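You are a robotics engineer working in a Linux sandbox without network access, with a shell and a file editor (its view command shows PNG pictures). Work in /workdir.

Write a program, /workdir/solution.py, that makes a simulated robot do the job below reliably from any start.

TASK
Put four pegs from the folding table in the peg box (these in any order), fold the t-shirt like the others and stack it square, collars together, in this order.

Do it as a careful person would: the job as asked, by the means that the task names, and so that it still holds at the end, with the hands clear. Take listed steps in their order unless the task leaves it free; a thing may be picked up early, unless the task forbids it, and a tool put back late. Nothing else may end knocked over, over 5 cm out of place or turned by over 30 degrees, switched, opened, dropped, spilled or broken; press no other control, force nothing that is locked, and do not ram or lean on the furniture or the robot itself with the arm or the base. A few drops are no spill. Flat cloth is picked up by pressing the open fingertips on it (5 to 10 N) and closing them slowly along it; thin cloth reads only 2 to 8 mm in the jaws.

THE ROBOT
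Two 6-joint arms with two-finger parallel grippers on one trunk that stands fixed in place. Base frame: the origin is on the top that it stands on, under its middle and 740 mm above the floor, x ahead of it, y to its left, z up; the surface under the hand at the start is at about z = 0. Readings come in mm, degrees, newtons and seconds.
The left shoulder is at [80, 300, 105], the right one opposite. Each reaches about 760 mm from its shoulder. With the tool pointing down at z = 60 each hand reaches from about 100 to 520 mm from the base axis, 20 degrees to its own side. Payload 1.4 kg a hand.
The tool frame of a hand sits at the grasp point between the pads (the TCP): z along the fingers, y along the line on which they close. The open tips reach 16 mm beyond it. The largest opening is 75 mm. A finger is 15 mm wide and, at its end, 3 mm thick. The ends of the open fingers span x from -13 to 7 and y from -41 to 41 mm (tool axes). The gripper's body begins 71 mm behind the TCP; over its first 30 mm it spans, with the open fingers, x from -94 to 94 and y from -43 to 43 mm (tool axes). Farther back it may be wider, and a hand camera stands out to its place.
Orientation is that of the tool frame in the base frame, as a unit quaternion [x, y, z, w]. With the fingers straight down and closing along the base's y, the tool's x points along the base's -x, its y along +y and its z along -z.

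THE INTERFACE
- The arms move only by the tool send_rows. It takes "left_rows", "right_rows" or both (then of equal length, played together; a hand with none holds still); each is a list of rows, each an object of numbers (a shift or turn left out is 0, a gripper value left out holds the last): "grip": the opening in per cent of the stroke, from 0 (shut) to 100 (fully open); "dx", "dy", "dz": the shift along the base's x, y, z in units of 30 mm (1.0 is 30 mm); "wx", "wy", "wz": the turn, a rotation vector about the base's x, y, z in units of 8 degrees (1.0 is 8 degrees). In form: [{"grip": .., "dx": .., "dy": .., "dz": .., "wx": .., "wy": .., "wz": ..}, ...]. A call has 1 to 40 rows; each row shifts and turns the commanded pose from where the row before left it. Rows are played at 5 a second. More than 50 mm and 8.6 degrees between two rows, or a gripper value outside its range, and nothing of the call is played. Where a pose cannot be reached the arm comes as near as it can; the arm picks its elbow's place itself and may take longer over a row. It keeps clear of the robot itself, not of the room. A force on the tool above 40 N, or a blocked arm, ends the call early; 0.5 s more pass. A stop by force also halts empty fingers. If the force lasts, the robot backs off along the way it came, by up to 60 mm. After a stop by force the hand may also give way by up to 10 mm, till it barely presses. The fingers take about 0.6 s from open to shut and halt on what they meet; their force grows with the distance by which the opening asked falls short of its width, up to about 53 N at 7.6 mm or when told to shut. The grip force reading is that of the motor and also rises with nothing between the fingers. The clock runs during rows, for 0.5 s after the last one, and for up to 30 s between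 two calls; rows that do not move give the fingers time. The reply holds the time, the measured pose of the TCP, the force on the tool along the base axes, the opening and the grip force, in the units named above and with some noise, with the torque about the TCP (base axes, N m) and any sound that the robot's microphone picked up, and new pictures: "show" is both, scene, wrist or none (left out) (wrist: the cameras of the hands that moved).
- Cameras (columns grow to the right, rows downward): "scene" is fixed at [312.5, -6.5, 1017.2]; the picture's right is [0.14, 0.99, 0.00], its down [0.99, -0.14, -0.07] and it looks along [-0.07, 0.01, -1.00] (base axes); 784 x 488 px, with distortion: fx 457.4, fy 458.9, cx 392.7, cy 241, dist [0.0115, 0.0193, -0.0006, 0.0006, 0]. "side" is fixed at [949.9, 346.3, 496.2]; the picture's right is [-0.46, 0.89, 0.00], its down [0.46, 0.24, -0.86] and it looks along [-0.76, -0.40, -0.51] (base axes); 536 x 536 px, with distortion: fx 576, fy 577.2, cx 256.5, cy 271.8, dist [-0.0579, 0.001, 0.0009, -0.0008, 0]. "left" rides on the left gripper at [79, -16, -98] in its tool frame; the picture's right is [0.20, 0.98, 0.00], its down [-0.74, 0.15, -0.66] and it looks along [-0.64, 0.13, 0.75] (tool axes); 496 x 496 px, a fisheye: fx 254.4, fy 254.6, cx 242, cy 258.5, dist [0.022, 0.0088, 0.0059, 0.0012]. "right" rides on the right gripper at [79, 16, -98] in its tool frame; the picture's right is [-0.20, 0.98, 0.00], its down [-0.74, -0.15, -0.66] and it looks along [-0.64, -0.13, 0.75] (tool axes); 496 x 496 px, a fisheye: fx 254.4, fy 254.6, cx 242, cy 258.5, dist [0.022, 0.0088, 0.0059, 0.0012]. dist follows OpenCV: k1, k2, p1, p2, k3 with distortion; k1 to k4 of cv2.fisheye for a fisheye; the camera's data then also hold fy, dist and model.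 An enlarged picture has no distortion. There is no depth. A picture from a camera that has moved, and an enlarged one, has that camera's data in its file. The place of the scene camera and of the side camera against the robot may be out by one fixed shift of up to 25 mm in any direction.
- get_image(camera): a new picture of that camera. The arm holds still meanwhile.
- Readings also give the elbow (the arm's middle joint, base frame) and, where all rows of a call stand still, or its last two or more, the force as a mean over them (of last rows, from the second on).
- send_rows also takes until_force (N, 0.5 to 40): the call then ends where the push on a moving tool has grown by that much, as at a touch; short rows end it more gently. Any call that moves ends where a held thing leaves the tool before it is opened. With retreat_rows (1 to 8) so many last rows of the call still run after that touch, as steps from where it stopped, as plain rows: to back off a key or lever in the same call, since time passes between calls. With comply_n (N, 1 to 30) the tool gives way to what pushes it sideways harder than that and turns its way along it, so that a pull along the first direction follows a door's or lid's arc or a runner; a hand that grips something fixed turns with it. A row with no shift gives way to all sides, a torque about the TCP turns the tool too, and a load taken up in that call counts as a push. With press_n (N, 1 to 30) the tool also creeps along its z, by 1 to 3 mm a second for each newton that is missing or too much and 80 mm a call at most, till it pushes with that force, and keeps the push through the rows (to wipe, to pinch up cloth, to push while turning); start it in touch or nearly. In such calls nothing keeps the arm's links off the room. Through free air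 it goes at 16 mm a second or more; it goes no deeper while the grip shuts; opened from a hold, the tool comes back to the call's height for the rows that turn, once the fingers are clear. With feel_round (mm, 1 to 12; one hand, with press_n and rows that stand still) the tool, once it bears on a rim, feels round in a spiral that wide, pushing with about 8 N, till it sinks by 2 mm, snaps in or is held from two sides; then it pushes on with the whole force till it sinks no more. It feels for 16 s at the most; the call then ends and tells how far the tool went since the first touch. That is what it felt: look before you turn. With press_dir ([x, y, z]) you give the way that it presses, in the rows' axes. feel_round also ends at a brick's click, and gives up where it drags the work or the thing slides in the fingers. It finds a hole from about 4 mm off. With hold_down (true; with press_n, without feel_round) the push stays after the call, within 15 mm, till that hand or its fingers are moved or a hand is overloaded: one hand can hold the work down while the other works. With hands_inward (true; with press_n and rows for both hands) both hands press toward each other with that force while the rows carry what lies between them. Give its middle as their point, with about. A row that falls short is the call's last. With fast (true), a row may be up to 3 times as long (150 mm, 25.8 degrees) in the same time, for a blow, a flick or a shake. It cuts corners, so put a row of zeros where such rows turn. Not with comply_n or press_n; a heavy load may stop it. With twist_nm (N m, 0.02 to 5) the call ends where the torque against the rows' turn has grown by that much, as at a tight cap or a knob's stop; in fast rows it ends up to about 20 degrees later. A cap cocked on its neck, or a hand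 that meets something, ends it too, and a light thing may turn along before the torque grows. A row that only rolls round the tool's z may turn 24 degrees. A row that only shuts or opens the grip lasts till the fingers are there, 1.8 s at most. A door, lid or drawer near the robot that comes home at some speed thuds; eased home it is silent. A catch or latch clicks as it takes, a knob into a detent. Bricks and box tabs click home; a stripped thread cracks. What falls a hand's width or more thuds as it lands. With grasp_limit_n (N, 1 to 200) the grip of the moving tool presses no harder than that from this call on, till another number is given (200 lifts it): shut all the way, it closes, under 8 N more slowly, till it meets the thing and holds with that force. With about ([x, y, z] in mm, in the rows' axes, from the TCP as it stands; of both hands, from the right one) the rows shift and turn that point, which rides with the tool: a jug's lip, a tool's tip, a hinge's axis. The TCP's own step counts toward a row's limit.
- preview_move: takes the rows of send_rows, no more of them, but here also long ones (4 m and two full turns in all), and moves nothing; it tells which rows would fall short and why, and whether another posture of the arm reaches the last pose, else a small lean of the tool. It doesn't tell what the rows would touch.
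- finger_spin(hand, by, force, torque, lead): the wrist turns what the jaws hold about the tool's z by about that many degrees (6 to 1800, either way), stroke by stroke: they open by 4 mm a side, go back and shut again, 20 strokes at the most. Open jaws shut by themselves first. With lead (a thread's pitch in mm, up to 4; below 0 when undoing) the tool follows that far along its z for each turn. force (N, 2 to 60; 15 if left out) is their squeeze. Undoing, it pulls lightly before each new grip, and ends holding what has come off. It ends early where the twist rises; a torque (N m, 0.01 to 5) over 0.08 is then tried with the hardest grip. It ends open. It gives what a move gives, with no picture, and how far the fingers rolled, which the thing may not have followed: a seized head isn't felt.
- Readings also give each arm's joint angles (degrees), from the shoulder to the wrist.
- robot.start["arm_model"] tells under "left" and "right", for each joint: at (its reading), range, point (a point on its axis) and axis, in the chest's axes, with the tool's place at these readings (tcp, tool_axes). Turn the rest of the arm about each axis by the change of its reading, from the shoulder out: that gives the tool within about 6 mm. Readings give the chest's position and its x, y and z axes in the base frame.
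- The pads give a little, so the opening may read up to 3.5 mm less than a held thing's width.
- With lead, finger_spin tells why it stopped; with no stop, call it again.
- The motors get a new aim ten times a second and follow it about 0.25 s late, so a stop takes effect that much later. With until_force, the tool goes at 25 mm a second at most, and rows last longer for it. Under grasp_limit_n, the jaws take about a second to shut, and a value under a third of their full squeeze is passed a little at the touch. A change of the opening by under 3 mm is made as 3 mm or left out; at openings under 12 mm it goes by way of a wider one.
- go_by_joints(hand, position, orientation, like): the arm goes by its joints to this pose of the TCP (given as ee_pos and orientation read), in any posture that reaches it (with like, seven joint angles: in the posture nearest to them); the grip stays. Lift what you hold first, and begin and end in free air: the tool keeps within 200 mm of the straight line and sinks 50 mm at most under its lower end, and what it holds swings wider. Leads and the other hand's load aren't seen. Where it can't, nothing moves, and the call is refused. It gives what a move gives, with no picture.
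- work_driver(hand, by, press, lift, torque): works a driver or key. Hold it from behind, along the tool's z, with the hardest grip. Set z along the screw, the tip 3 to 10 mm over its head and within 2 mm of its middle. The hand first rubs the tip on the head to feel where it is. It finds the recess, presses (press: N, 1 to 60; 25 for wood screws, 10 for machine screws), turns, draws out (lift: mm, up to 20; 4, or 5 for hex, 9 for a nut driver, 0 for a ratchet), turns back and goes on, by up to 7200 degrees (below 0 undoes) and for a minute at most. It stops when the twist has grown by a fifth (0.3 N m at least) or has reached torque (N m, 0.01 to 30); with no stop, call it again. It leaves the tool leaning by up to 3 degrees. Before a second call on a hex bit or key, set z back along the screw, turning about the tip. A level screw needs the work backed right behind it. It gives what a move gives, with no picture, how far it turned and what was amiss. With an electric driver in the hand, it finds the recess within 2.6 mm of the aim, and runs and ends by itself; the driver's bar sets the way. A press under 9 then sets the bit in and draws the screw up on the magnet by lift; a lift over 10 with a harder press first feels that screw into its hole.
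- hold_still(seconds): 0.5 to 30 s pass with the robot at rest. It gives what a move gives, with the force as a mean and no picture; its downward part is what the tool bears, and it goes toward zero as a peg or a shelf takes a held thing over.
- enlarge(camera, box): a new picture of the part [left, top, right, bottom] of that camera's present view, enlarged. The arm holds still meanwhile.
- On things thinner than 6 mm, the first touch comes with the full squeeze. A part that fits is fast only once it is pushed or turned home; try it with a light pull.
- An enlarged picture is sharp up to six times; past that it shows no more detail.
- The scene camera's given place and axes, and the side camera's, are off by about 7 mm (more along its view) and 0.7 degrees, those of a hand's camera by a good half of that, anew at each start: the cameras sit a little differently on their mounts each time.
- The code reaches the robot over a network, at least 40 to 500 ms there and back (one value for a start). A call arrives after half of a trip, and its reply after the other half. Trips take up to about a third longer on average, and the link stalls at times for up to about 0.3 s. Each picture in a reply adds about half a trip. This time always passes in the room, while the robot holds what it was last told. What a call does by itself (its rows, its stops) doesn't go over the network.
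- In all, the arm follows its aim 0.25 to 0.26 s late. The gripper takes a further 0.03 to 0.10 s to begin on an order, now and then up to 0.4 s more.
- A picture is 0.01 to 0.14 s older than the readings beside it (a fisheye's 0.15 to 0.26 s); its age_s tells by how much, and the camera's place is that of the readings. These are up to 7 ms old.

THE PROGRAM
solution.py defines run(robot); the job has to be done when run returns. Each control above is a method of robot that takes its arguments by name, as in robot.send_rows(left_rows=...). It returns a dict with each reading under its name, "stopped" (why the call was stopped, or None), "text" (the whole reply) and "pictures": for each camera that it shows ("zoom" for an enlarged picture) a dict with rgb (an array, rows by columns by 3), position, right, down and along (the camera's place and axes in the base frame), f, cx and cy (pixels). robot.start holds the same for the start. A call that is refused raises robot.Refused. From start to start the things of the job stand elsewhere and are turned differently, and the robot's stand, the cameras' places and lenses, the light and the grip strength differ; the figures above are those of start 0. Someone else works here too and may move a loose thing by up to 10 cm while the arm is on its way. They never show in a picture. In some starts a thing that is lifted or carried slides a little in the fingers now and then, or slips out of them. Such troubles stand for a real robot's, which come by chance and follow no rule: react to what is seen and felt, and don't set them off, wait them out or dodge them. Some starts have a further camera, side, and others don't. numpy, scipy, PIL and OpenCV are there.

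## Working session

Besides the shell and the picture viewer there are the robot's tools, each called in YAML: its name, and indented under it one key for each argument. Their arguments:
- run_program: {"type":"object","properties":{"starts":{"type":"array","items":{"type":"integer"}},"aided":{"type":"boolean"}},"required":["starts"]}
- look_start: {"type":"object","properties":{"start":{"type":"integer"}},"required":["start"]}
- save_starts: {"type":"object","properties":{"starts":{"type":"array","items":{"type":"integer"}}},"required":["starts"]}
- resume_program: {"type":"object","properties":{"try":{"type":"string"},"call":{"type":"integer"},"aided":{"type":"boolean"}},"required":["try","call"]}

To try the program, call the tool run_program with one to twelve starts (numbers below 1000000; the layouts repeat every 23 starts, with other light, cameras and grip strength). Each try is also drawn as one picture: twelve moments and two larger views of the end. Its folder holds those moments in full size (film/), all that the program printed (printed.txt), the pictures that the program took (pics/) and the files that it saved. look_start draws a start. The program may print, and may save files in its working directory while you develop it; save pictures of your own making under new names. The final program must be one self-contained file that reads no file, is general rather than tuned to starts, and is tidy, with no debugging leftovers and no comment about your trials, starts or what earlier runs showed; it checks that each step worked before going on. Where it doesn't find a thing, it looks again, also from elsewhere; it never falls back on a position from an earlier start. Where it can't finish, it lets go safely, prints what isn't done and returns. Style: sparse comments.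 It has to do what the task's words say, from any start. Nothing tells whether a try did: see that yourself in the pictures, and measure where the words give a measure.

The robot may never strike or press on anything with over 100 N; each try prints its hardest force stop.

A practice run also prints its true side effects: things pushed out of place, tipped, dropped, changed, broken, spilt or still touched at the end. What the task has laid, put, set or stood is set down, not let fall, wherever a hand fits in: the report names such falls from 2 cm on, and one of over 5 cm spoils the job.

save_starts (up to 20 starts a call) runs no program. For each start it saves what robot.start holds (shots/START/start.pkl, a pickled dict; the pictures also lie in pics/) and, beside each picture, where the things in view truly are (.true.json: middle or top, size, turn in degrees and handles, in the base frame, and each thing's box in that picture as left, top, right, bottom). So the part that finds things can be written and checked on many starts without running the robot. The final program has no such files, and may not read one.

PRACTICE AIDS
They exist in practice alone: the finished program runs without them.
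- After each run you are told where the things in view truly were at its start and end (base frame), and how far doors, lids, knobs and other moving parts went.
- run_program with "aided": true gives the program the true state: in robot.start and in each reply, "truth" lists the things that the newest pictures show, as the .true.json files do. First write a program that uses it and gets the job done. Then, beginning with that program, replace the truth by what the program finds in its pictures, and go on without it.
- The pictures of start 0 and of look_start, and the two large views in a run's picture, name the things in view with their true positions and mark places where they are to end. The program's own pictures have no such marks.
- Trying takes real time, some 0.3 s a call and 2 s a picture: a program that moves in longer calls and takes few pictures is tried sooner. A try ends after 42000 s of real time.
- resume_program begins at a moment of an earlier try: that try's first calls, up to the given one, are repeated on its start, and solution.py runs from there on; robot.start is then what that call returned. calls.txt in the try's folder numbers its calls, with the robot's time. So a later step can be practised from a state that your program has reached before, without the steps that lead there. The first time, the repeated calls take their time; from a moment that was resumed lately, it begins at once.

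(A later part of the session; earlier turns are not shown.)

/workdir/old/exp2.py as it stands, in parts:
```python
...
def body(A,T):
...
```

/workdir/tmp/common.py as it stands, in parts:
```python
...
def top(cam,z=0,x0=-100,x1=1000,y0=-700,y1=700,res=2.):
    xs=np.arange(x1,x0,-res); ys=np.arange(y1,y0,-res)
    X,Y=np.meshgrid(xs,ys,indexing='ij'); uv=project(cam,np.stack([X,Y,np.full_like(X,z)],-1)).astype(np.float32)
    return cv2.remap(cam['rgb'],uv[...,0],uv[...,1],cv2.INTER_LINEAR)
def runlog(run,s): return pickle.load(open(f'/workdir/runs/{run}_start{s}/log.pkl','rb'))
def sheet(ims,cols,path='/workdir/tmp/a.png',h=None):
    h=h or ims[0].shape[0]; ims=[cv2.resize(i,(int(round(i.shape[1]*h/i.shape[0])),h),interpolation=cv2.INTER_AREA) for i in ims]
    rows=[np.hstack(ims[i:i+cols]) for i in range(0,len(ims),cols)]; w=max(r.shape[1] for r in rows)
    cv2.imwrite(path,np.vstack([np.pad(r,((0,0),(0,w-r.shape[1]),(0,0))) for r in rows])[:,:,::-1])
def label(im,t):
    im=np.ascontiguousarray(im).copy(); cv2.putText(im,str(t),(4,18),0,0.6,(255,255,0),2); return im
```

View /workdir/runs/007_start3/film.png

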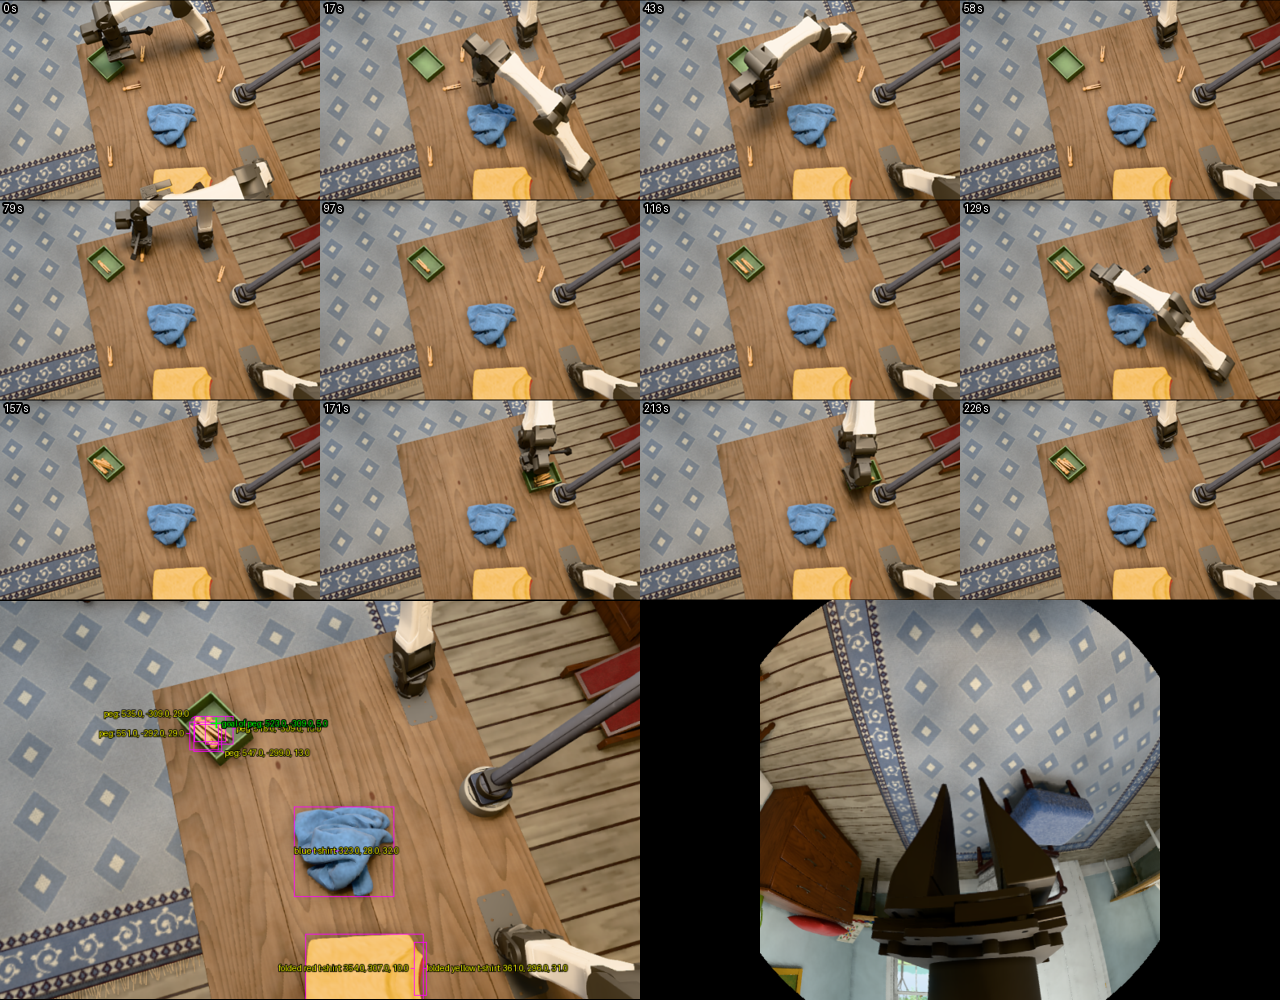

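```bash
cd /workdir && grep -i 'stopped\|force on' runs/007_start*/log.txt | sed 's/runs.007_//; s/.log.txt//' | cut -c1-230 | head -30; echo; grep -v '^  #' runs/007_start5/log.txt | tail -12 | cut -c1-200; grep 'preview' runs/007_start5/log.txt | tail -30 | cut -c20-260 | sort | uniq -c | sort -rn | head -5;  grep 'preview' runs/007_start19/log.txt | sed 's/.*preview_move//' | sed 's/[0-9]\+/N/g' | cut -c1-260| sort | uniq -c | sort -rn | head -8
```

```text
start0:  #142 t=227.9 +4s send_rows 3 r[198, -118, 22] w35.0 F[0, -1, 0] stopped in row 3 (right hand): the force on the tool passed its limit at 40 N (the readings are from after the stop); the commanded pose is now the measured 
start10:  #107 t=191.9 +6s send_rows 3 r[202, -121, 17] w35.2 F[0, 0, 0] stopped in row 3 (right hand): the force on the tool passed its limit at 40 N (the readings are from after the stop); the commanded pose is now the measured 
start10:  #110 t=197.6 +3s send_rows 3 r[199, -120, 17] w34.9 F[0, 1, 0] stopped in row 3 (right hand): the force on the tool passed its limit at 40 N (the readings are from after the stop); the commanded pose is now the measured 
start13:  #122 t=201.3 +4s send_rows 3 r[197, -120, 22] w34.6 F[0, -1, 0] stopped in row 3 (right hand): the force on the tool passed its limit at 40 N (the readings are from after the stop); the commanded pose is now the measured
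start13:  #125 t=206.8 +3s send_rows 3 r[199, -118, 22] w34.9 F[0, 1, 0] stopped in row 3 (right hand): the force on the tool passed its limit at 40 N (the readings are from after the stop); the commanded pose is now the measured 
start13:  #128 t=212.5 +4s send_rows 3 r[199, -118, 22] w34.9 F[0, 0, 2] stopped in row 3 (right hand): the force on the tool passed its limit at 40 N (the readings are from after the stop); the commanded pose is now the measured 
start16:  #204 t=314.5 +3s send_rows 3 r[200, -121, 18] w34.7 F[1, 0, 0] stopped in row 3 (right hand): the force on the tool passed its limit at 40 N (the readings are from after the stop); the commanded pose is now the measured 
start16:  #210 t=323.5 +3s send_rows 3 r[200, -120, 18] w35.0 F[0, -1, 0] stopped in row 3 (right hand): the force on the tool passed its limit at 40 N (the readings are from after the stop); the commanded pose is now the measured
start16:  #213 t=328.1 +3s send_rows 3 r[200, -119, 18] w35.0 F[0, -1, -1] stopped in row 3 (right hand): the force on the tool passed its limit at 40 N (the readings are from after the stop); the commanded pose is now the measure
start21:  #115 t=190.7 +3s send_rows 3 r[208, -117, 19] w35.0 F[0, 0, 0] stopped in row 3 (right hand): the force on the tool passed its limit at 40 N (the readings are from after the stop); the commanded pose is now the measured 
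start21:  #121 t=200.5 +4s send_rows 3 r[201, -118, 19] w35.0 F[0, 1, 0] stopped in row 3 (right hand): the force on the tool passed its limit at 40 N (the readings are from after the stop); the commanded pose is now the measured 
start22:  #105 t=182.9 +6s send_rows 3 r[198, -118, 20] w35.0 F[0, 0, 0] stopped in row 3 (right hand): the force on the tool passed its limit at 40 N (the readings are from after the stop); the commanded pose is now the measured 
start3:  #134 t=206.9 +4s send_rows 3 r[201, -121, 17] w35.1 F[1, 2, 0] stopped in row 3 (right hand): the force on the tool passed its limit at 40 N (the readings are from after the stop); the commanded pose is now the measured o
start5:  #193 t=228.2 +4s send_rows 3 r[196, -118, 16] w35.1 F[-2, -1, -1] stopped in row 3 (right hand): the force on the tool passed its limit at 40 N (the readings are from after the stop); the commanded pose is now the measure
start8:  #95 t=150.4 +3s send_rows 3 r[198, -121, 16] w35.0 F[0, -1, 1] stopped in row 3 (right hand): the force on the tool passed its limit at 40 N (the readings are from after the stop); the commanded pose is now the measured o
start8:  #98 t=155.1 +3s send_rows 3 r[198, -120, 15] w35.0 F[-1, -2, 0] stopped in row 3 (right hand): the force on the tool passed its limit at 40 N (the readings are from after the stop); the commanded pose is now the measured 
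start8:  #101 t=160.2 +4s send_rows 3 r[201, -119, 15] w35.0 F[0, 0, 0] stopped in row 3 (right hand): the force on the tool passed its limit at 40 N (the readings are from after the stop); the commanded pose is now the measured o

box [[5.9, 3.9], -2.39]
drag [[31.0, -111.1], 180.94] [[[180.0, -111.1], None], [[552.2, -129.0], 161.35]] None
drag [[31.0, -111.1], 180.94] [[[180.0, -111.1], None], [[552.2, -129.0], 161.35]] None
drag [[31.0, -111.1], 180.94] [[[180.0, -111.1], None], [[552.2, -129.0], 161.35]] None
Traceback (most recent call last):
  File "solution.py", line 1022, in run
    B.restore_box(); B.look()
    ~~~~~~~~~~~~~^^
  File "solution.py", line 970, in restore_box
    raise Failed('the peg box is not back in its place')
<run_path>.Failed: the peg box is not back in its place

      3 review_move   right hand would fall short: row 7, 8, 9, 10 (row 7: the arm would meet the robot's body; short by 33.0 mm and 0.0 degrees; another posture of the arm reaches the last po
      2 review_move   right hand would fall short: row 8, 9, 10 (row 8: the arm would meet the robot's body; short by 86.0 mm and 2.0 degrees; another posture of the arm reaches the last pose)
      2 review_move   right hand would fall short: row 8, 9, 10 (row 8: the arm would meet the robot's body; short by 102.0 mm and 3.0 degrees; another posture of the arm reaches the last pose
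      2 review_move   right hand would fall short: row 7, 8, 9, 10 (row 7: the arm would meet the robot's body; short by 33.0 mm and 1.0 degrees; another posture of the arm reaches the last po
      2 review_move   right hand would fall short: row 7, 8, 9, 10 (row 7: the arm would meet the robot's body; short by 29.0 mm and 3.0 degrees; another posture of the arm reaches the last po
    229    right hand would fall short: row N, N (row N: the arm would meet the robot's body; short by N.N mm and N.N degrees; another posture of the arm reaches the last pose)
    101    right hand would fall short: row N, N, N (row N: the arm would meet the robot's body; short by N.N mm and N.N degrees; another posture of the arm reaches the last pose)
     92    left hand would fall short: row N (row N: the arm would meet the robot's body; short by N.N mm and N.N degrees; another posture of the arm reaches the last pose)
     75    right hand would fall short: row N, N, N, N, N, N (row N: joint N at its end (N is at the shoulder); short by N.N mm and N.N degrees; another posture of the arm reache
     68    right hand would fall short: row N, N, N, N (row N: the arm would meet the robot's body; short by N.N mm and N.N degrees; another posture of the arm reaches the last pos
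     46    left hand would fall short: row N, N, N, N, N (row N: the arm would meet the robot's body; short by N.N mm and N.N degrees; another posture of the arm reaches the last
     37    left hand would fall short: row N, N, N, N, N (row N: the arm would meet the robot's body; short by N.N mm and N.N degrees; another posture of the arm reaches the last 
     31    left hand would fall short: row N, N, N (row N: the arm would meet the robot's body; short by N.N mm and N.N degrees; another posture of the arm reaches the last pose)
```

```bash
cd /workdir && ls runs/ | sed 's/_start.*//' | uniq -c; ls runs/005_*/ -d; ls runs/005_start0/ runs/005_start0/pics | head -60; cat old/exp3.py 2>/dev/null | head -150 || ls old
```

```text
      1 003
      8 004
     12 005
      8 006
     12 007
runs/005_start0/
runs/005_start11/
runs/005_start13/
runs/005_start14/
runs/005_start16/
runs/005_start2/
runs/005_start21/
runs/005_start3/
runs/005_start5/
runs/005_start6/
runs/005_start7/
runs/005_start9/
runs/005_start0/:
calls.txt
film
film.png
log.pkl
log.txt
pics
printed.txt
solution.py

runs/005_start0/pics:
000_left.json
000_left.png
000_right.json
000_right.png
000_scene.json
000_scene.png
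000_side.json
000_side.png
049_scene.json
049_scene.png
050_left.json
050_left.png
052_left.json
052_left.png
057_left.json
057_left.png
057_right.json
057_right.png
057_scene.json
057_scene.png
058_side.json
058_side.png
059_left.json
059_left.png
059_scene.json
059_scene.png
060_right.json
060_right.png
062_right.json
062_right.png
066_scene.json
066_scene.png
067_scene.json
067_scene.png
068_scene.json
068_scene.png
069_side.json
069_side.png
070_scene.json
070_scene.png
071_side.json
071_side.png
073_scene.json
073_scene.png
074_right.json
074_right.png
076_right.json
076_right.png
081_left.json

IDS={312.5:0,305.8:1,92.1:2,434.4:3,260.2:4,280.7:5,669.4:6,313.1:7,536.9:8,352.0:9,417.7:10,213.4:11,231.3:12,559.8:13,514.7:14,160.7:15,290.1:16,532.1:17,312.2:18,100.9:19,52.2:20,249.0:21,2.0:22}
ORDER=[0,2,3,5,6,7,9,13,14,16,21,11]
def park(h): return waypoint((130,620*SIDE[h]),230,80*SIDE[h])
def side(h): return waypoint((290,430*SIDE[h]),190,20*SIDE[h])
class X:
    def __init__(s,robot):
        s.A=Arms(robot); s.T={}; s.see(robot.start)
        s.id=IDS[round(float(robot.start['pictures']['scene']['position'][0]),1)]; k=s.k=ORDER.index(s.id)
        s.opening=(35,55)[k%2]; s.mode=('pos','press')[k//2%2]; s.tangent=k%3!=0; s.shake=k//4>0; s.far=k%4 in (0,3)
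        note('variant',s.opening,s.mode,'tangent',s.tangent,'shake',s.shake,'far',s.far)
        s.pegs=[t for t in robot.start['truth'] if t['name']=='peg']
    def see(s,r):
        for t in r.get('truth') or []:
            s.T[t['name']]=t
            if t['name']=='blue t-shirt': note('    shirt',np.array(t['own_corners']).astype(int).tolist(),t['neck'],t['lies_open'])
        return r
    def own(s): return np.array(s.T['blue t-shirt']['own_corners'])
    def mid(s): return np.array(s.T['blue t-shirt']['centre'])
    def do_pegs(s):
        A=s.A; box=s.T['peg box']; bc=np.array(box['centre'][:2]); by=box['yaw']
        A.move({h:A.here(h,170) for h in HANDS}); A.move({h:side(h) for h in HANDS},speed=400)
        for i,p in enumerate(s.pegs):
            c=np.array(p['centre'][:2]); h=min(HANDS,key=lambda h:max(dist(c,base(h)),dist(bc,base(h))-40))
            yaw=yaw_across(h,c,p['yaw']+90); w=fitted(h,waypoint(c,19,yaw))
            if w is None: note('no reach'); continue
            A.move({h:[A.here(h,170),waypoint(c,150,yaw)]},speed=400,grips={h:40},rest=1)
            A.move({h:[np.r_[c,60,w[3:]],w]},speed=150,rest=1)
            A.jaws({h:[25,0,0,0]})
            lat,z=[(-20,27),(20,27),(-7,37),(7,37)][i]; q=bc+way(by+90)*lat; y2=yaw_across(h,q,by+90); v=A.within(h,waypoint(q,z,y2))
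            A.move({h:[np.r_[c,150,w[3:]],waypoint(q,150,y2),np.r_[q,75,v[3:]]]},rest=1)
            A.move({h:v},speed=100,rest=1); A.jaws({h:[24,24]})
            A.move({h:[A.here(h,160),side(h)]},speed=400)
        h='left' if bc[1]>60 else 'right'; goal=np.array([48,128*SIDE[h]]); turn=-wrap(by,180); best=None
        for a,r in ((0,66),(90,46),(180,66),(270,46)):
            p0=bc+way(by+a)*r; p1=goal+way(by+a+turn)*r
            for flip in (-180,0,180):
                y0=yaw_across(h,p0,by+a)+flip; w0=fitted(h,waypoint(p0,41,y0)); w1=fitted(h,waypoint(p1,41,y0+turn))
                if w0 is None or w1 is None or abs(wrap(y0+turn))>100: continue
                cost=np.hypot(*w0[4:])+np.hypot(*w1[4:])-0.1*p1[0]+0.1*abs(y0+turn)
                if best is None or cost<best[0]: best=(cost,w0,w1)
        _,w0,w1=best
        A.move({h:[np.r_[w0[:2],150,w0[3:]],np.r_[w0[:2],75,w0[3:]]]},grips={h:32},rest=1); A.move({h:w0},speed=100,rest=1); A.jaws({h:[18,0,0,0]})
        pre=w1+[110,0,0,0,0,0]
        A.move({h:[pre,w1]},speed=150,rest=1); A.jaws({h:[28,28]}); A.move({h:[A.here(h,100),A.here(h,150,(100,0,0))]})
        s.see(A.move({g:side(g) for g in HANDS},show='scene'))
    def pinch(s,targets,hold=None):
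        A=s.A; W={}
        for h,(p,out) in targets.items():
            W[h]=A.within(h,waypoint(p,10,yaw_across(h,p,out+(90 if s.tangent else 0))))
        A.move({h:[A.here(h,max(A.aim[h][2],140)),np.r_[w[:2],140,w[3:]],np.r_[w[:2],75,w[3:]]] for h,w in W.items()},speed=450,grips={h:s.opening for h in W},rest=1,show='wrist')
        o=[s.opening-9,s.opening*0.5,14,0,0] 
        if s.mode=='pos':
            A.move({h:np.r_[w[:2],6,w[3:]] for h,w in W.items()},speed=130,rest=1)
            A.jaws({h:o for h in W},show='wrist')
        else:
            A.move({h:np.r_[w[:2],20,w[3:]] for h,w in W.items()},speed=130)
            try: A.jaws({h:[np.nan,np.nan]+o for h in W},press_n=7,show='wrist')
            except A.robot.Refused as e:
                note('refused',e)
                for h in W: A.jaws({h:[np.nan,np.nan]+o},press_n=7,show='wrist')
        A.move({h:A.here(h,90) for h in W})
        ok={h:A.width(h)>0.8 for h in W}; note('pinch',ok); return ok
    def grab(s,which,inset=18):
        A=s.A; todo=dict(which)
        for k in range(3):
            tg={}
            for h,i in todo.items():
                c=s.own()[i][:2]; out=unit(c-s.mid()[:2]); tg[h]=(c-out*(inset+14*k),heading(out))
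            ok=s.pinch(tg); todo={h:i for h,i in todo.items() if not ok[h]}
            if not todo: return
            s.see(A.move({h:A.here(h,150) for h in todo},show='both'))
        raise RuntimeError('no grip')
    def jolt(s,hands):
        A=s.A
        A.move({h:[A.here(h,shift=(0,0,d)) for d in (-110,0,-110,0)] for h in hands},speed=700,rest=2)
    def body(s):
        A=s.A; s.do_pegs()
        yc=-170 if s.T['folded yellow t-shirt']['centre'][1]<300 and s.T['folded yellow t-shirt']['centre'][0]<600 else (-60 if s.T['folded yellow t-shirt']['centre'][0]<600 else 0)
        c=s.own()[3]; h='left' if c[1]>yc else 'right'; o=OTHER[h]; g=SIDE[h]
        s.grab({h:3},12)
        top=np.array([330,yc-60*g]); yaw=radial(h,top)
        watch=waypoint((300,yc-400*g),330,80*g,50*way(80*g))
        A.move({h:[A.here(h,330),waypoint(top,640,yaw)],o:[A.here(o),watch]},speed=400,rest=2)
        if s.shake: s.jolt([h])
        s.see(A.move({g_:A.here(g_) for g_ in HANDS},show='both')); A.call('get_image',camera='side')
        own=s.own(); tail=int(np.argmin(own[:,2])); L=A.pos(h)[2]-own[tail,2]; note('tail',tail,'L',L)
        end=top+[0,250*g]
        s.see(A.move({h:[waypoint(top,min(L+5,660),yaw),waypoint(end,L-220,radial(h,end))]},rest=1,show='both'))
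        s.grab({o:tail})
        D=L-70
        A.move({k:[waypoint(A.aim[k],max(A.aim[k][2],300),A.aim[k][3]),waypoint((350,yc+SIDE[k]*D/2),470,radial(k,(350,yc+SIDE[k]*D/2)))] for k in HANDS},speed=300,rest=1)
        for _ in range(3):
            s.see(A.move({k:A.here(k,shift=(0,SIDE[k]*14,0)) for k in HANDS},show='scene'))
        if s.shake: s.jolt(HANDS)
        A.call('get_image',camera='side')
        own=s.own(); low=own[:,2].min(); z=470-low; D=dist(A.pos('left'),A.pos('right')); note('hang',z,'D',D)
        x0,x1=(500,220) if s.far else (280,520)
        P=lambda k,x,z,D=D: waypoint((x,yc+SIDE[k]*D/2),z,0)
        s.see(A.move({k:[P(k,x0,z+20),P(k,x0,z),P(k,x1,max(z-250,130))] for k in HANDS},speed=250,rest=1,show='scene')); A.call('get_image',camera='side')
        A.jaws({o:[40,40,40]})
        s.see(A.move({o:[A.here(o,260,(0,-g*60,0))]},speed=300,show='scene'))
        s.grab({o:2})
        A.move({k:[waypoint(A.aim[k],max(A.aim[k][2],250),A.aim[k][3]),P(k,350,500,380)] for k in HANDS},speed=300,rest=1)
        try: A.move({k:A.here(k,shift=(0,SIDE[k]*70,0)) for k in HANDS},speed=100,until_force=14)
        except A.robot.Refused as e: note('refused',e)
        if s.shake: s.jolt(HANDS)
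        s.see(A.move({k:A.here(k) for k in HANDS},show='both')); A.call('get_image',camera='side')
        own=s.own(); z=500-own[:,2].min(); D=dist(A.pos('left'),A.pos('right')); note('hang',z,'D',D)
        x0,x1=(580,140) if s.far else (275,630)
        s.see(A.move({k:[P(k,x0,z+20,D),P(k,x0,z-15,D),P(k,x1-np.sign(x1-x0)*40,50,D),P(k,x1,24,D)] for k in HANDS},speed=250,rest=1,show='scene'))
        A.jaws({k:[35,35,35] for k in HANDS})
        A.move({k:[A.here(k,170),park(k)] for k in HANDS},speed=450,rest=1)
        r=s.see(A.call('get_image',camera='scene')); A.call('get_image',camera='side')
        cam=r['pictures']['scene']; d=s.mid()-cam['position']; zz=d@cam['along']; u=cam['cx']+cam['f']*(d@cam['right'])/zz; v=cam['cy']+cam['f']*(d@cam['down'])/zz; e=330*cam['f']/zz
        A.call('enlarge',camera='scene',box=[int(max(0,u-e)),int(max(0,v-e)),int(min(783,u+e)),int(min(487,v+e))])
        d=np.array(s.T['blue t-shirt']['neck'])-cam['position']; zz=d@cam['along']; u=cam['cx']+cam['f']*(d@cam['right'])/zz; v=cam['cy']+cam['f']*(d@cam['down'])/zz; e=100*cam['f']/zz
        A.call('enlarge',camera='scene',box=[int(max(0,u-e)),int(max(0,v-e)),int(min(783,u+e)),int(min(487,v+e))])
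def run(robot):
    try: X(robot).body()
    except Exception as e:
        import traceback; note(traceback.format_exc()); print(repr(e)[:100])
    finally: dump(robot)
```

```bash
cd /workdir && cat > tmp/v1.py <<'EOF'
import sys; sys.path.insert(0,'/workdir/tmp')
from common import *
ims=[]
for s in (0,3,7,14):
    st,L=runlog('005',s)
    pics=[(i,r['pictures']['scene']) for i,(n,k,r) in enumerate(L) if isinstance(r,dict) and 'scene' in (r.get('pictures') or {})]
    sel=[pics[0],pics[2],pics[6],pics[7],pics[-1]] if len(pics)>8 else pics[:5]
    for i,p in sel: ims.append(label(top(p,0,0,750,-520,400,res=2.4),f'{s}:{i}'))
sheet(ims,5)
EOF
python3 tmp/v1.py
```

```text
(no output)
```

View /workdir/tmp/a.png

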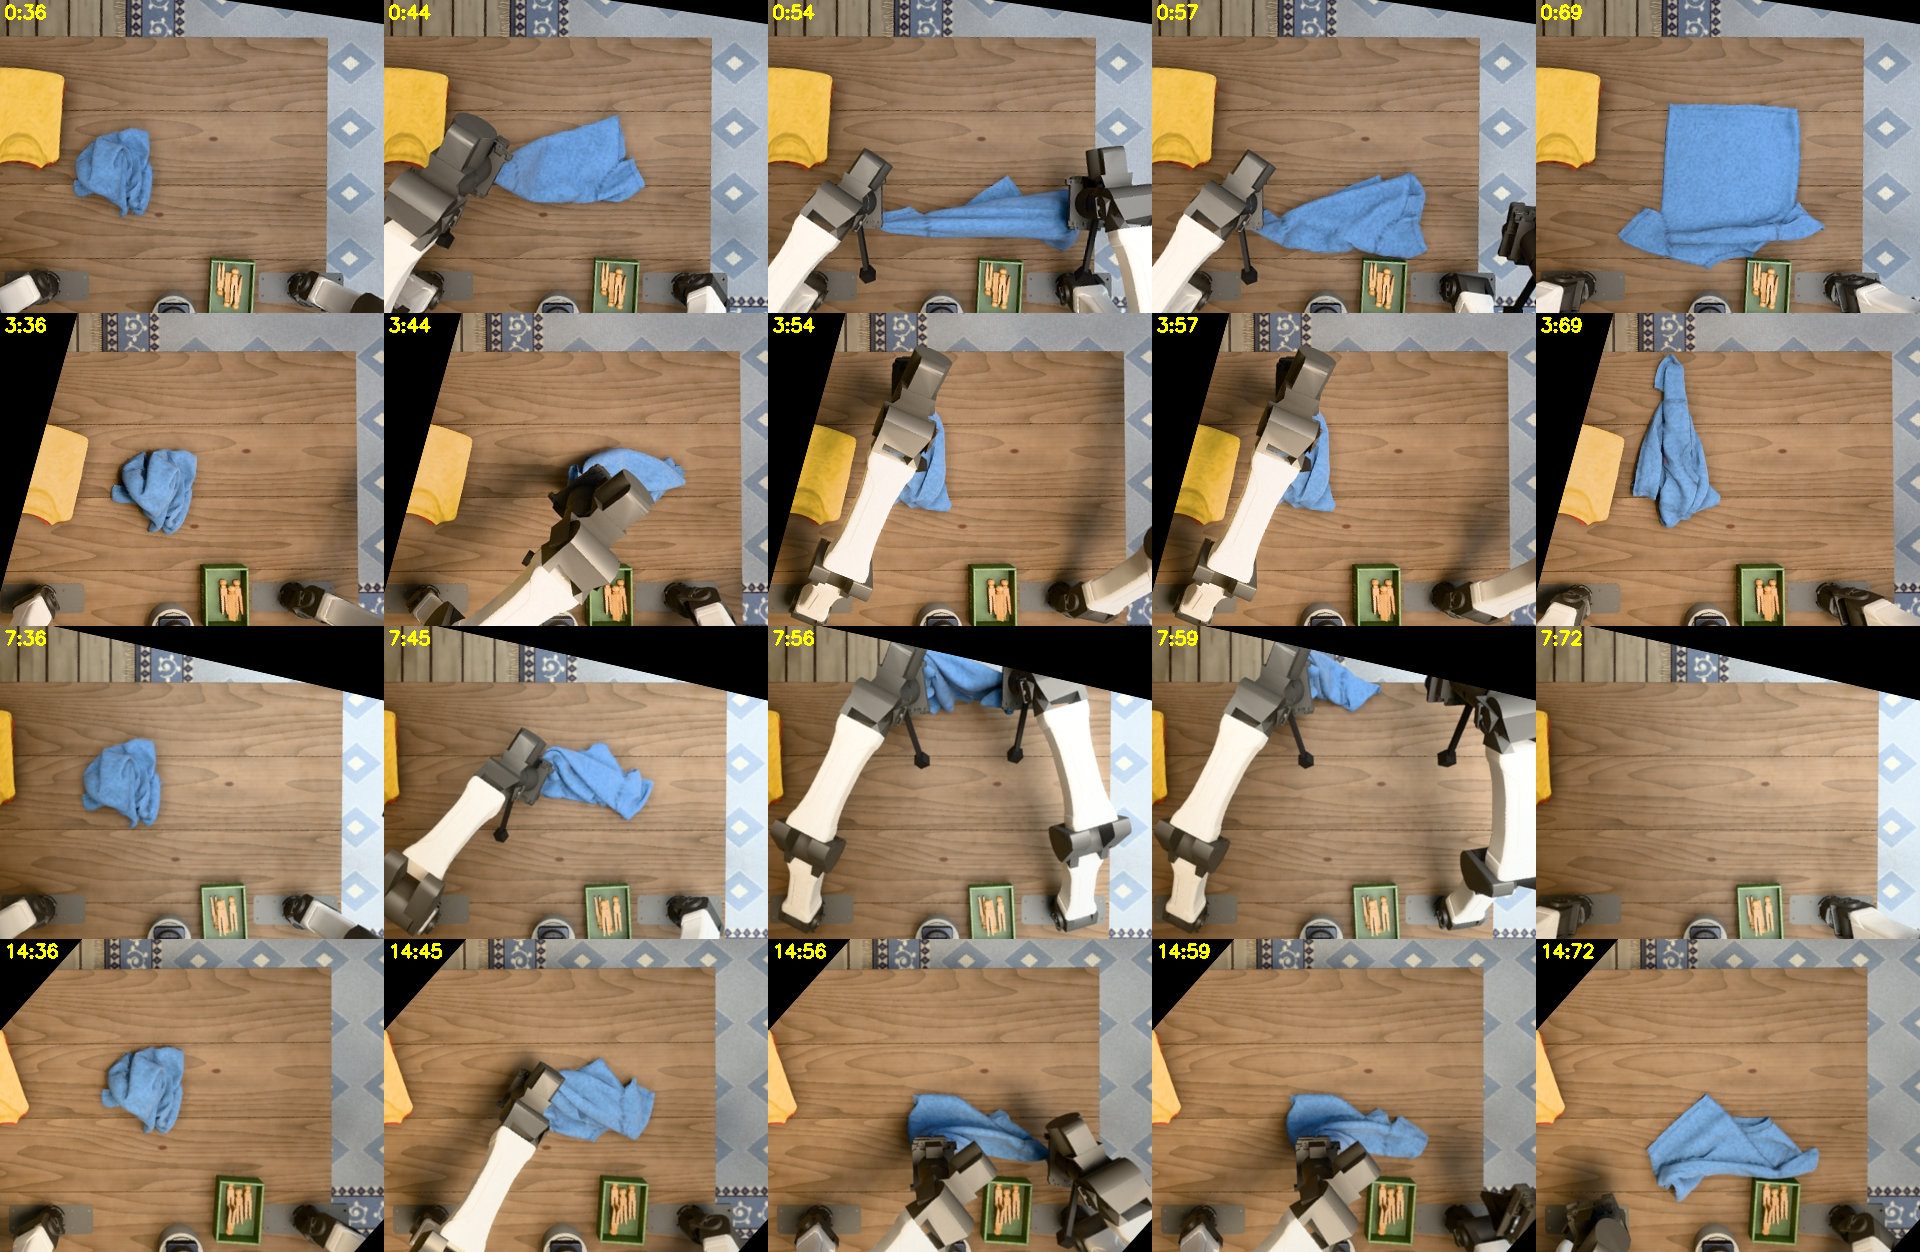

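```bash
cd /workdir && mkdir -p sim && cat > sim/jit.py <<'EOF'
"""Tiny Python-subset -> x86-64 compiler (scalar float32 / int64)."""
import ast,inspect,struct,mmap,ctypes,textwrap,numpy as np
IR=[0,1,2,6,7,8,9,10]  # rax rcx rdx rsi rdi r8 r9 r10 ; r11 scratch ; rbx frame
class C:
    def __init__(s,fn):
        t=ast.parse(textwrap.dedent(inspect.getsource(fn))).body[0]
        s.g=fn.__globals__; s.b=bytearray(); s.slot={}; s.type={}; s.init={}; s.lab=[]; s.fix=[]; s.loops=[]
        s.args=[(a.arg,a.annotation.value) for a in t.args.args]
        for n,ty in s.args: s.var(n,ty)
        s.b+=b'\x53\x48\x89\xfb'; s.block(t.body); s.b+=b'\x5b\xc3'
        for p,l in s.fix: s.b[p:p+4]=struct.pack('<i',s.lab[l]-p-4)
        s.m=mmap.mmap(-1,len(s.b),prot=7); s.m.write(bytes(s.b))
        s.f=ctypes.CFUNCTYPE(None,ctypes.c_void_p)(ctypes.addressof(ctypes.c_char.from_buffer(s.m)))
        s.frame=np.zeros(len(s.slot)+1,np.int64); s.ff=s.frame.view(np.float32)
        for k,v in s.init.items(): s.ff[2*s.slot[k]]=v
    def __call__(s,*a):
        assert len(a)==len(s.args)
        for i,((n,ty),v) in enumerate(zip(s.args,a)):
            if ty in 'FI':
                assert v.dtype==(np.float32 if ty=='F' else np.int32) and v.flags.c_contiguous,n
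                s.frame[i]=v.ctypes.data
            elif ty=='f': s.ff[2*i]=v
            else: s.frame[i]=v
        s.f(s.frame.ctypes.data)
    def var(s,n,ty=None):
        if n not in s.slot: assert ty,n; s.slot[n]=len(s.slot); s.type[n]=ty
        return ('m',3,None,8*s.slot[n])
    def const(s,v): s.init[repr(float(v))]=v; return s.var(repr(float(v)),'f')
    def op(s,pre,code,reg,rm,w=0):
        s.b+=bytes(pre)
        if isinstance(rm,int): s.b+=bytes([0x40|w<<3|(reg>>3)<<2|rm>>3,*code,0xc0|(reg&7)<<3|rm&7]); return
        _,base,idx,disp=rm; small=-128<=disp<128; mod=0x40 if small else 0x80
        s.b+=bytes([0x40|w<<3|(reg>>3)<<2|((idx or 0)>>3)<<1|base>>3,*code])
        s.b+=bytes([mod|(reg&7)<<3|base&7]) if idx is None else bytes([mod|(reg&7)<<3|4,0x80|(idx&7)<<3|base&7])
        s.b+=struct.pack('<b' if small else '<i',disp)
    def label(s): s.lab.append(None); return len(s.lab)-1
    def put(s,l): s.lab[l]=len(s.b)
    def jump(s,l,cc=None): s.b+=b'\xe9' if cc is None else bytes([0x0f,0x80|cc]); s.fix.append((len(s.b),l)); s.b+=b'\0'*4
    def lit(s,e):
        if isinstance(e,ast.Constant): return e.value
        if isinstance(e,ast.Name) and e.id not in s.slot and isinstance(s.g.get(e.id),(int,float)): return s.g[e.id]
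        if isinstance(e,ast.UnaryOp) and s.lit(e.operand) is not None: return -s.lit(e.operand)
    def ty(s,e):
        if s.lit(e) is not None: return 'f' if isinstance(s.lit(e),float) else 'i'
        if isinstance(e,ast.Name): return s.type[e.id]
        if isinstance(e,ast.Subscript): return s.type[e.value.id].lower()
        if isinstance(e,ast.UnaryOp): return s.ty(e.operand)
        if isinstance(e,ast.BinOp): return 'f' if 'f' in (s.ty(e.left),s.ty(e.right)) else 'i'
        return 'i' if e.func.id=='int' else 'f'
    def addr(s,e,i,x):
        k=e.slice; d=0
        if isinstance(k,ast.BinOp) and isinstance(k.op,ast.Add) and s.lit(k.right) is not None: d=4*s.lit(k.right); k=k.left
        s.iexp(k,i,x); s.op([],[0x8b],11,s.var(e.value.id),1); return ('m',11,IR[i],d)
    def iexp(s,e,i,x):
        r=IR[i]; assert s.ty(e)=='i',ast.unparse(e)
        if s.lit(e) is not None: s.op([],[0xc7],0,r,1); s.b+=struct.pack('<i',s.lit(e))
        elif isinstance(e,ast.Name): s.op([],[0x8b],r,s.var(e.id),1)
        elif isinstance(e,ast.Subscript): s.op([],[0x63],r,s.addr(e,i,x),1)
        elif isinstance(e,ast.Call): s.fexp(e.args[0],i,x); s.op([0xf3],[0x0f,0x2c],r,x,1)
        else:
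            s.iexp(e.left,i,x); o=type(e.op).__name__
            if o in('LShift','RShift'): s.op([],[0xc1],4 if o=='LShift' else 7,r,1); s.b.append(s.lit(e.right)); return
            s.iexp(e.right,i+1,x); s.op([],{'Add':[3],'Sub':[0x2b],'Mult':[0x0f,0xaf],'BitAnd':[0x23],'BitXor':[0x33]}[o],r,IR[i+1],1)
    def frm(s,e,i,x):
        if s.lit(e) is not None: return s.const(s.lit(e))
        if s.ty(e)=='f':
            if isinstance(e,ast.Name): return s.var(e.id)
            if isinstance(e,ast.Subscript): return s.addr(e,i,x)
        s.fexp(e,i,x); return x
    def fexp(s,e,i,x):
        F=[0xf3]
        if s.lit(e) is None and s.ty(e)=='i': s.iexp(e,i,x); s.op([],[0x0f,0x57],x,x); s.op(F,[0x0f,0x2a],x,IR[i],1)
        elif s.lit(e) is not None or isinstance(e,(ast.Name,ast.Subscript)): s.op(F,[0x0f,0x10],x,s.frm(e,i,x))
        elif isinstance(e,ast.UnaryOp): s.fexp(e.operand,i,x); s.op(F,[0x0f,0x59],x,s.const(-1.))
        elif isinstance(e,ast.BinOp): s.fexp(e.left,i,x); s.op(F,[0x0f,{'Add':0x58,'Sub':0x5c,'Mult':0x59,'Div':0x5e}[type(e.op).__name__]],x,s.frm(e.right,i,x+1))
        else:
            n=e.func.id; s.fexp(e.args[0],i,x)
            if n=='sqrt': s.op(F,[0x0f,0x51],x,x)
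            elif n=='abs': s.op([],[0x0f,0x57],x+1,x+1); s.op(F,[0x0f,0x5c],x+1,x); s.op(F,[0x0f,0x5f],x,x+1)
            elif n!='float': s.op(F,[0x0f,{'min':0x5d,'max':0x5f}[n]],x,s.frm(e.args[1],i,x+1))
    def cond(s,e,no):
        if isinstance(e,ast.BoolOp):
            if isinstance(e.op,ast.And):
                for v in e.values: s.cond(v,no)
            else:
                yes=s.label()
                for v in e.values[:-1]: n=s.label(); s.cond(v,n); s.jump(yes); s.put(n)
                s.cond(e.values[-1],no); s.put(yes)
            return
        a,b,o=e.left,e.comparators[0],type(e.ops[0]).__name__
        if 'f' in(s.ty(a),s.ty(b)):
            s.fexp(a,0,0); s.op([],[0x0f,0x2f],0,s.frm(b,0,1)); s.jump(no,{'Lt':3,'LtE':7,'Gt':6,'GtE':2,'Eq':5,'NotEq':4}[o])
        else:
            s.iexp(a,0,0); s.iexp(b,1,0); s.op([],[0x3b],0,1,1); s.jump(no,{'Lt':13,'LtE':15,'Gt':14,'GtE':12,'Eq':5,'NotEq':4}[o])
    def assign(s,t,v):
        ty=s.ty(v) if isinstance(t,ast.Name) and t.id not in s.slot else s.ty(t)
        (s.fexp if ty=='f' else s.iexp)(v,0,0)
        m=s.var(t.id,ty) if isinstance(t,ast.Name) else s.addr(t,1,1)
        if ty=='f': s.op([0xf3],[0x0f,0x11],0,m)
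        else: s.op([],[0x89],0,m,int(isinstance(t,ast.Name)))
    def block(s,B):
        for n in B:
            if isinstance(n,ast.Assign): s.assign(n.targets[0],n.value)
            elif isinstance(n,ast.AugAssign): s.assign(n.target,ast.BinOp(n.target,n.op,n.value))
            elif isinstance(n,ast.If):
                no,end=s.label(),s.label(); s.cond(n.test,no); s.block(n.body)
                if n.orelse: s.jump(end)
                s.put(no); s.block(n.orelse); s.put(end)
            elif isinstance(n,(ast.For,ast.While)):
                top,nxt,end=s.label(),s.label(),s.label(); step=None
                if isinstance(n,ast.For):
                    a=n.iter.args; a=[ast.Constant(0)]*(len(a)==1)+a; step=a[2] if len(a)>2 else ast.Constant(1)
                    s.assign(n.target,a[0]); test=ast.Compare(n.target,[ast.Lt()],[a[1]])
                else: test=n.test
                s.put(top); s.cond(test,end); s.loops.append((nxt,end)); s.block(n.body); s.loops.pop(); s.put(nxt)
                if step: s.assign(n.target,ast.BinOp(n.target,ast.Add(),step))
                s.jump(top); s.put(end)
            elif isinstance(n,ast.Continue): s.jump(s.loops[-1][0])
            elif isinstance(n,ast.Break): s.jump(s.loops[-1][1])
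            else: raise SyntaxError(ast.unparse(n))
jit=C
EOF
cat > sim/cloth.py <<'EOF'
import numpy as np,cv2,math
from scipy.spatial import Delaunay,cKDTree
from jit import jit
f32=np.float32
@jit
def pairs(X:'F',U:'F',n:'i',R:'f',near:'f',head:'I',nxt:'I',P:'I',cnt:'I'):
    for k in range(16384): head[k]=-1
    m=0; inv=0.5/R
    for i in range(0,n,4):
        x=X[i]; y=X[i+1]; z=X[i+2]; u=U[i]; v=U[i+1]
        a=int((x+4000.)*inv-0.5); b=int((y+4000.)*inv-0.5); c=int((z+4000.)*inv-0.5)
        for q in range(8):
            j=head[((a+(q&1))*1103+(b+((q>>1)&1))*53+(c+(q>>2))*7919)&16383]
            while j>=0:
                dx=X[j]-x; dy=X[j+1]-y; dz=X[j+2]-z
                if dx*dx+dy*dy+dz*dz<R*R:
                    du=U[j]-u; dv=U[j+1]-v
                    if du*du+dv*dv>near*near and m<399990:
                        P[m]=i; P[m+1]=j; m+=2
                j=nxt[j]
        h=(int((x+4000.)*inv)*1103+int((y+4000.)*inv)*53+int((z+4000.)*inv)*7919)&16383
        nxt[i]=head[h]; head[h]=i
    cnt[0]=m
@jit
def steps(X:'F',O:'F',n:'i',E:'I',L:'F',ne:'i',B:'I',nb:'i',P:'I',npair:'i',A:'I',AT:'F',AV:'F',na:'i',T:'F',TL:'F',nt:'i',OB:'F',no:'i',
          ns:'i',g:'f',damp:'f',kb:'f',D:'f',mu:'f',mus:'f',soft:'f',visc:'f'):
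    for it in range(ns):
        for i in range(0,n,4):
            x=X[i]; X[i]=x+(x-O[i])*damp; O[i]=x
            x=X[i+1]; X[i+1]=x+(x-O[i+1])*damp; O[i+1]=x
            x=X[i+2]; X[i+2]=x+(x-O[i+2])*damp-g; O[i+2]=x
        for k in range(0,nb,3):
            i=B[k]; j=B[k+1]; l=B[k+2]
            d=(X[i]+X[l]-2.*X[j])*(kb+visc)-(O[i]+O[l]-2.*O[j])*visc; X[i]-=d; X[l]-=d; X[j]+=d+d
            d=(X[i+1]+X[l+1]-2.*X[j+1])*(kb+visc)-(O[i+1]+O[l+1]-2.*O[j+1])*visc; X[i+1]-=d; X[l+1]-=d; X[j+1]+=d+d
            d=(X[i+2]+X[l+2]-2.*X[j+2])*(kb+visc)-(O[i+2]+O[l+2]-2.*O[j+2])*visc; X[i+2]-=d; X[l+2]-=d; X[j+2]+=d+d
        for k in range(ne):
            i=E[k+k]; j=E[k+k+1]
            dx=X[j]-X[i]; dy=X[j+1]-X[i+1]; dz=X[j+2]-X[i+2]
            s=0.5-0.5*L[k]/sqrt(dx*dx+dy*dy+dz*dz+1e-6); s=max(s,s*soft)
            dx*=s; dy*=s; dz*=s
            X[i]+=dx; X[i+1]+=dy; X[i+2]+=dz; X[j]-=dx; X[j+1]-=dy; X[j+2]-=dz
        for k in range(0,npair,2):
            i=P[k]; j=P[k+1]
            dx=X[j]-X[i]; dy=X[j+1]-X[i+1]; dz=X[j+2]-X[i+2]; r=dx*dx+dy*dy+dz*dz
            if r<D*D:
                r=sqrt(r+1e-6); pen=0.25*(D-r); r=1./r
                vx=dx-O[j]+O[i]; vy=dy-O[j+1]+O[i+1]; vz=dz-O[j+2]+O[i+2]
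                fr=min(0.25,mus*pen/sqrt(vx*vx+vy*vy+vz*vz+1e-12)); s=pen*r
                dx=dx*s-vx*fr; dy=dy*s-vy*fr; dz=dz*s-vz*fr
                X[i]-=dx; X[i+1]-=dy; X[i+2]-=dz; X[j]+=dx; X[j+1]+=dy; X[j+2]+=dz
        for t in range(nt):
            T[6*t]+=T[6*t+3]; T[6*t+1]+=T[6*t+4]; T[6*t+2]+=T[6*t+5]; x=T[6*t]; y=T[6*t+1]; z=T[6*t+2]
            for i in range(0,n,4):
                dx=X[i]-x; dy=X[i+1]-y; dz=X[i+2]-z; r=dx*dx+dy*dy+dz*dz; s=TL[i+t]
                if r>s*s:
                    s=0.5*(s/sqrt(r)-1.); X[i]+=dx*s; X[i+1]+=dy*s; X[i+2]+=dz*s
        for k in range(na):
            i=A[k]; j=3*k
            AT[j]+=AV[j]; AT[j+1]+=AV[j+1]; AT[j+2]+=AV[j+2]; X[i]=AT[j]; X[i+1]=AT[j+1]; X[i+2]=AT[j+2]
        for i in range(0,n,4):
            z=X[i+2]
            if z<46.:
                for t in range(0,no,7):
                    pen=OB[t+6]-z
                    if pen>0.:
                        dx=X[i]-OB[t]; dy=X[i+1]-OB[t+1]; u=dx*OB[t+2]+dy*OB[t+3]; v=dy*OB[t+2]-dx*OB[t+3]
                        pu=OB[t+4]-abs(u); pv=OB[t+5]-abs(v)
                        if pu>0. and pv>0. and pen<45.:
                            if pen<pu and pen<pv:
                                vx=X[i]-O[i]; vy=X[i+1]-O[i+1]; fr=min(1.,mu*pen/sqrt(vx*vx+vy*vy+1e-12))
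                                X[i]-=vx*fr; X[i+1]-=vy*fr; z=OB[t+6]; X[i+2]=z
                            elif pu<pv:
                                s=pu*u/abs(u); X[i]+=s*OB[t+2]; X[i+1]+=s*OB[t+3]
                            else:
                                s=pv*v/abs(v); X[i]-=s*OB[t+3]; X[i+1]+=s*OB[t+2]
                if z<-700.: X[i+2]=-700.
HALF=[(0,16),(30,12),(55,0),(162,35),(250,80),(190,150),(162,145),(155,400)]
def outline(): h=np.array(HALF,float); return np.vstack([h,h[:0:-1]*(-1,1)])
class Cloth:
    def __init__(s,a=8.,c=10.,mu=0.6,mus=0.25,dt=0.000625,air=2.5,soft=0.25,seed=0):
        s.__dict__.update(a=a,c=c,mu=mu,mus=mus,dt=dt,air=air,soft=soft)
        poly=outline().astype(f32); I=[];U=[]
        for r in range(-1,70):
            for q in range(-70,70):
                p=((q+r/2)*a,400-r*a*0.866)
                d=cv2.pointPolygonTest(poly,p,True)
                if d>-0.35*a: I.append((r,q)); U.append(p)
        U=np.array(U); ix={k:i for i,k in enumerate(I)}; E=[];B=[];T=[]
        for dr,dq in((0,1),(1,0),(1,-1)):
            for par in range(3):
                for (r,q),i in ix.items():
                    if (q if dr==0 else r)%3!=par: continue
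                    j=ix.get((r+dr,q+dq)); k=ix.get((r-dr,q-dq))
                    if j is not None: E.append((i,j))
                    if j is not None and k is not None: B.append((k,i,j))
        for (r,q),i in ix.items():
            for u,v in(((r,q+1),(r+1,q)),((r+1,q),(r+1,q-1))):
                if u in ix and v in ix: T.append((i,ix[u],ix[v]))
        s.n=len(U); s.U=np.zeros((s.n,4),f32); s.U[:,:2]=U; s.uv=U; E=np.array(E); s.tri=np.array(T)
        s.E=(4*E).astype(np.int32); s.L=np.linalg.norm(U[E[:,0]]-U[E[:,1]],axis=1).astype(f32); s.B=(4*np.array(B)).astype(np.int32)
        s.X=np.zeros((s.n,4),f32); s.O=s.X.copy(); s.head=np.zeros(16384,np.int32); s.nxt=np.zeros(4*s.n,np.int32); s.P=np.zeros(400000,np.int32); s.cnt=np.zeros(1,np.int32)
        s.D=0.8*a; s.set_obstacles([(305,140,0,350,520,0)]); s.held={}; s.age=1e9; s.X0=s.X.copy()
    def set_obstacles(s,obs): s.OB=np.array([(x,y,math.cos(math.radians(a)),math.sin(math.radians(a)),l,w,h+2) for x,y,a,l,w,h in obs],f32)
    @property
    def p(s): return s.X[:,:3]
    def place(s,p): s.X[:,:3]=p; s.O[:]=s.X; s.age=1e9
    def near(s,uv): return int(np.argmin(np.linalg.norm(s.uv-uv,axis=1)))
    def advance(s,dur,targets={}):
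        """targets: key -> (ids, end positions); moved linearly over dur."""
        ns=int(round(dur/s.dt)); ids=np.concatenate([t[0] for t in targets.values()]+[np.zeros(0,int)])
        AT=s.X[ids,:3].copy(); AV=((np.vstack([t[1] for t in targets.values()]+[np.zeros((0,3))])-AT)/ns).astype(f32); A=(4*ids).astype(np.int32)
        T=np.zeros((2,6),f32); TL=np.zeros((s.n,4),f32)
        for k,(key,(i,e)) in enumerate(targets.items()):
            if s.held.get(key,(None,))[0] is not i: s.held[key]=(i,cKDTree(s.uv[i]).query(s.uv)[0]*1.02+10)
            T[k,:3]=s.X[i,:3].mean(0); T[k,3:]=(e.mean(0)-T[k,:3])/ns; TL[:,k]=s.held[key][1]
        for k in range(0,ns,4):
            d=s.X-s.X0
            if s.age>200 or np.abs(d).max()>2.2:
                pairs(s.X,s.U,4*s.n,s.D+3.2,1.2*s.a,s.head,s.nxt,s.P,s.cnt); s.X0[:]=s.X; s.age=0
            s.age+=1
            steps(s.X,s.O,4*s.n,s.E,s.L,len(s.L),s.B,s.B.size,s.P,int(s.cnt[0]),A,AT,AV,len(A),T,TL,len(targets),s.OB,s.OB.size,
                  min(4,ns-k),9810*s.dt**2,1-s.air*s.dt,s.c**3*9810/s.a**4*s.dt**2*0.89,s.D,s.mu,s.mus,s.soft,0.004)
    def speed(s): return float(np.percentile(np.abs(s.X-s.O).max(1),99.5)/s.dt)
EOF
cat > sim/t0.py <<'EOF'
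from cloth import *
import time
c=Cloth(); print(c.n,len(c.L),len(c.B))
c.place(np.c_[c.uv[:,1]+150,c.uv[:,0],np.full(c.n,3)])
i=np.array([c.near((240,85)),c.near((232,85))]); p0=c.p[i].copy()
t=time.time()
for k in range(150): c.advance(0.02,{'a':(i,p0+np.array([100,-240,600])*min(1,(k+1)/100))})
print(time.time()-t,c.p.min(0),c.p.max(0),c.cnt,c.speed())
t=time.time()
for k in range(150): c.advance(0.02,{'a':(i,p0+np.array([100,-240,600-4*k]))})
for k in range(50): c.advance(0.02)
print(time.time()-t,c.p.min(0),c.p.max(0),c.cnt,c.speed())
EOF
cd sim && python3 t0.py
```

```text
2516 7324 7102
1.2407009601593018 [289.4586   -51.38001   88.396835] [381.99072  76.91004 605.086  ] [2138] 71.90918731689453
1.8572425842285156 [ 193.13138 -102.2766     2.     ] [419.2082   91.17646  46.30619] [7032] 11.501160621643066
```

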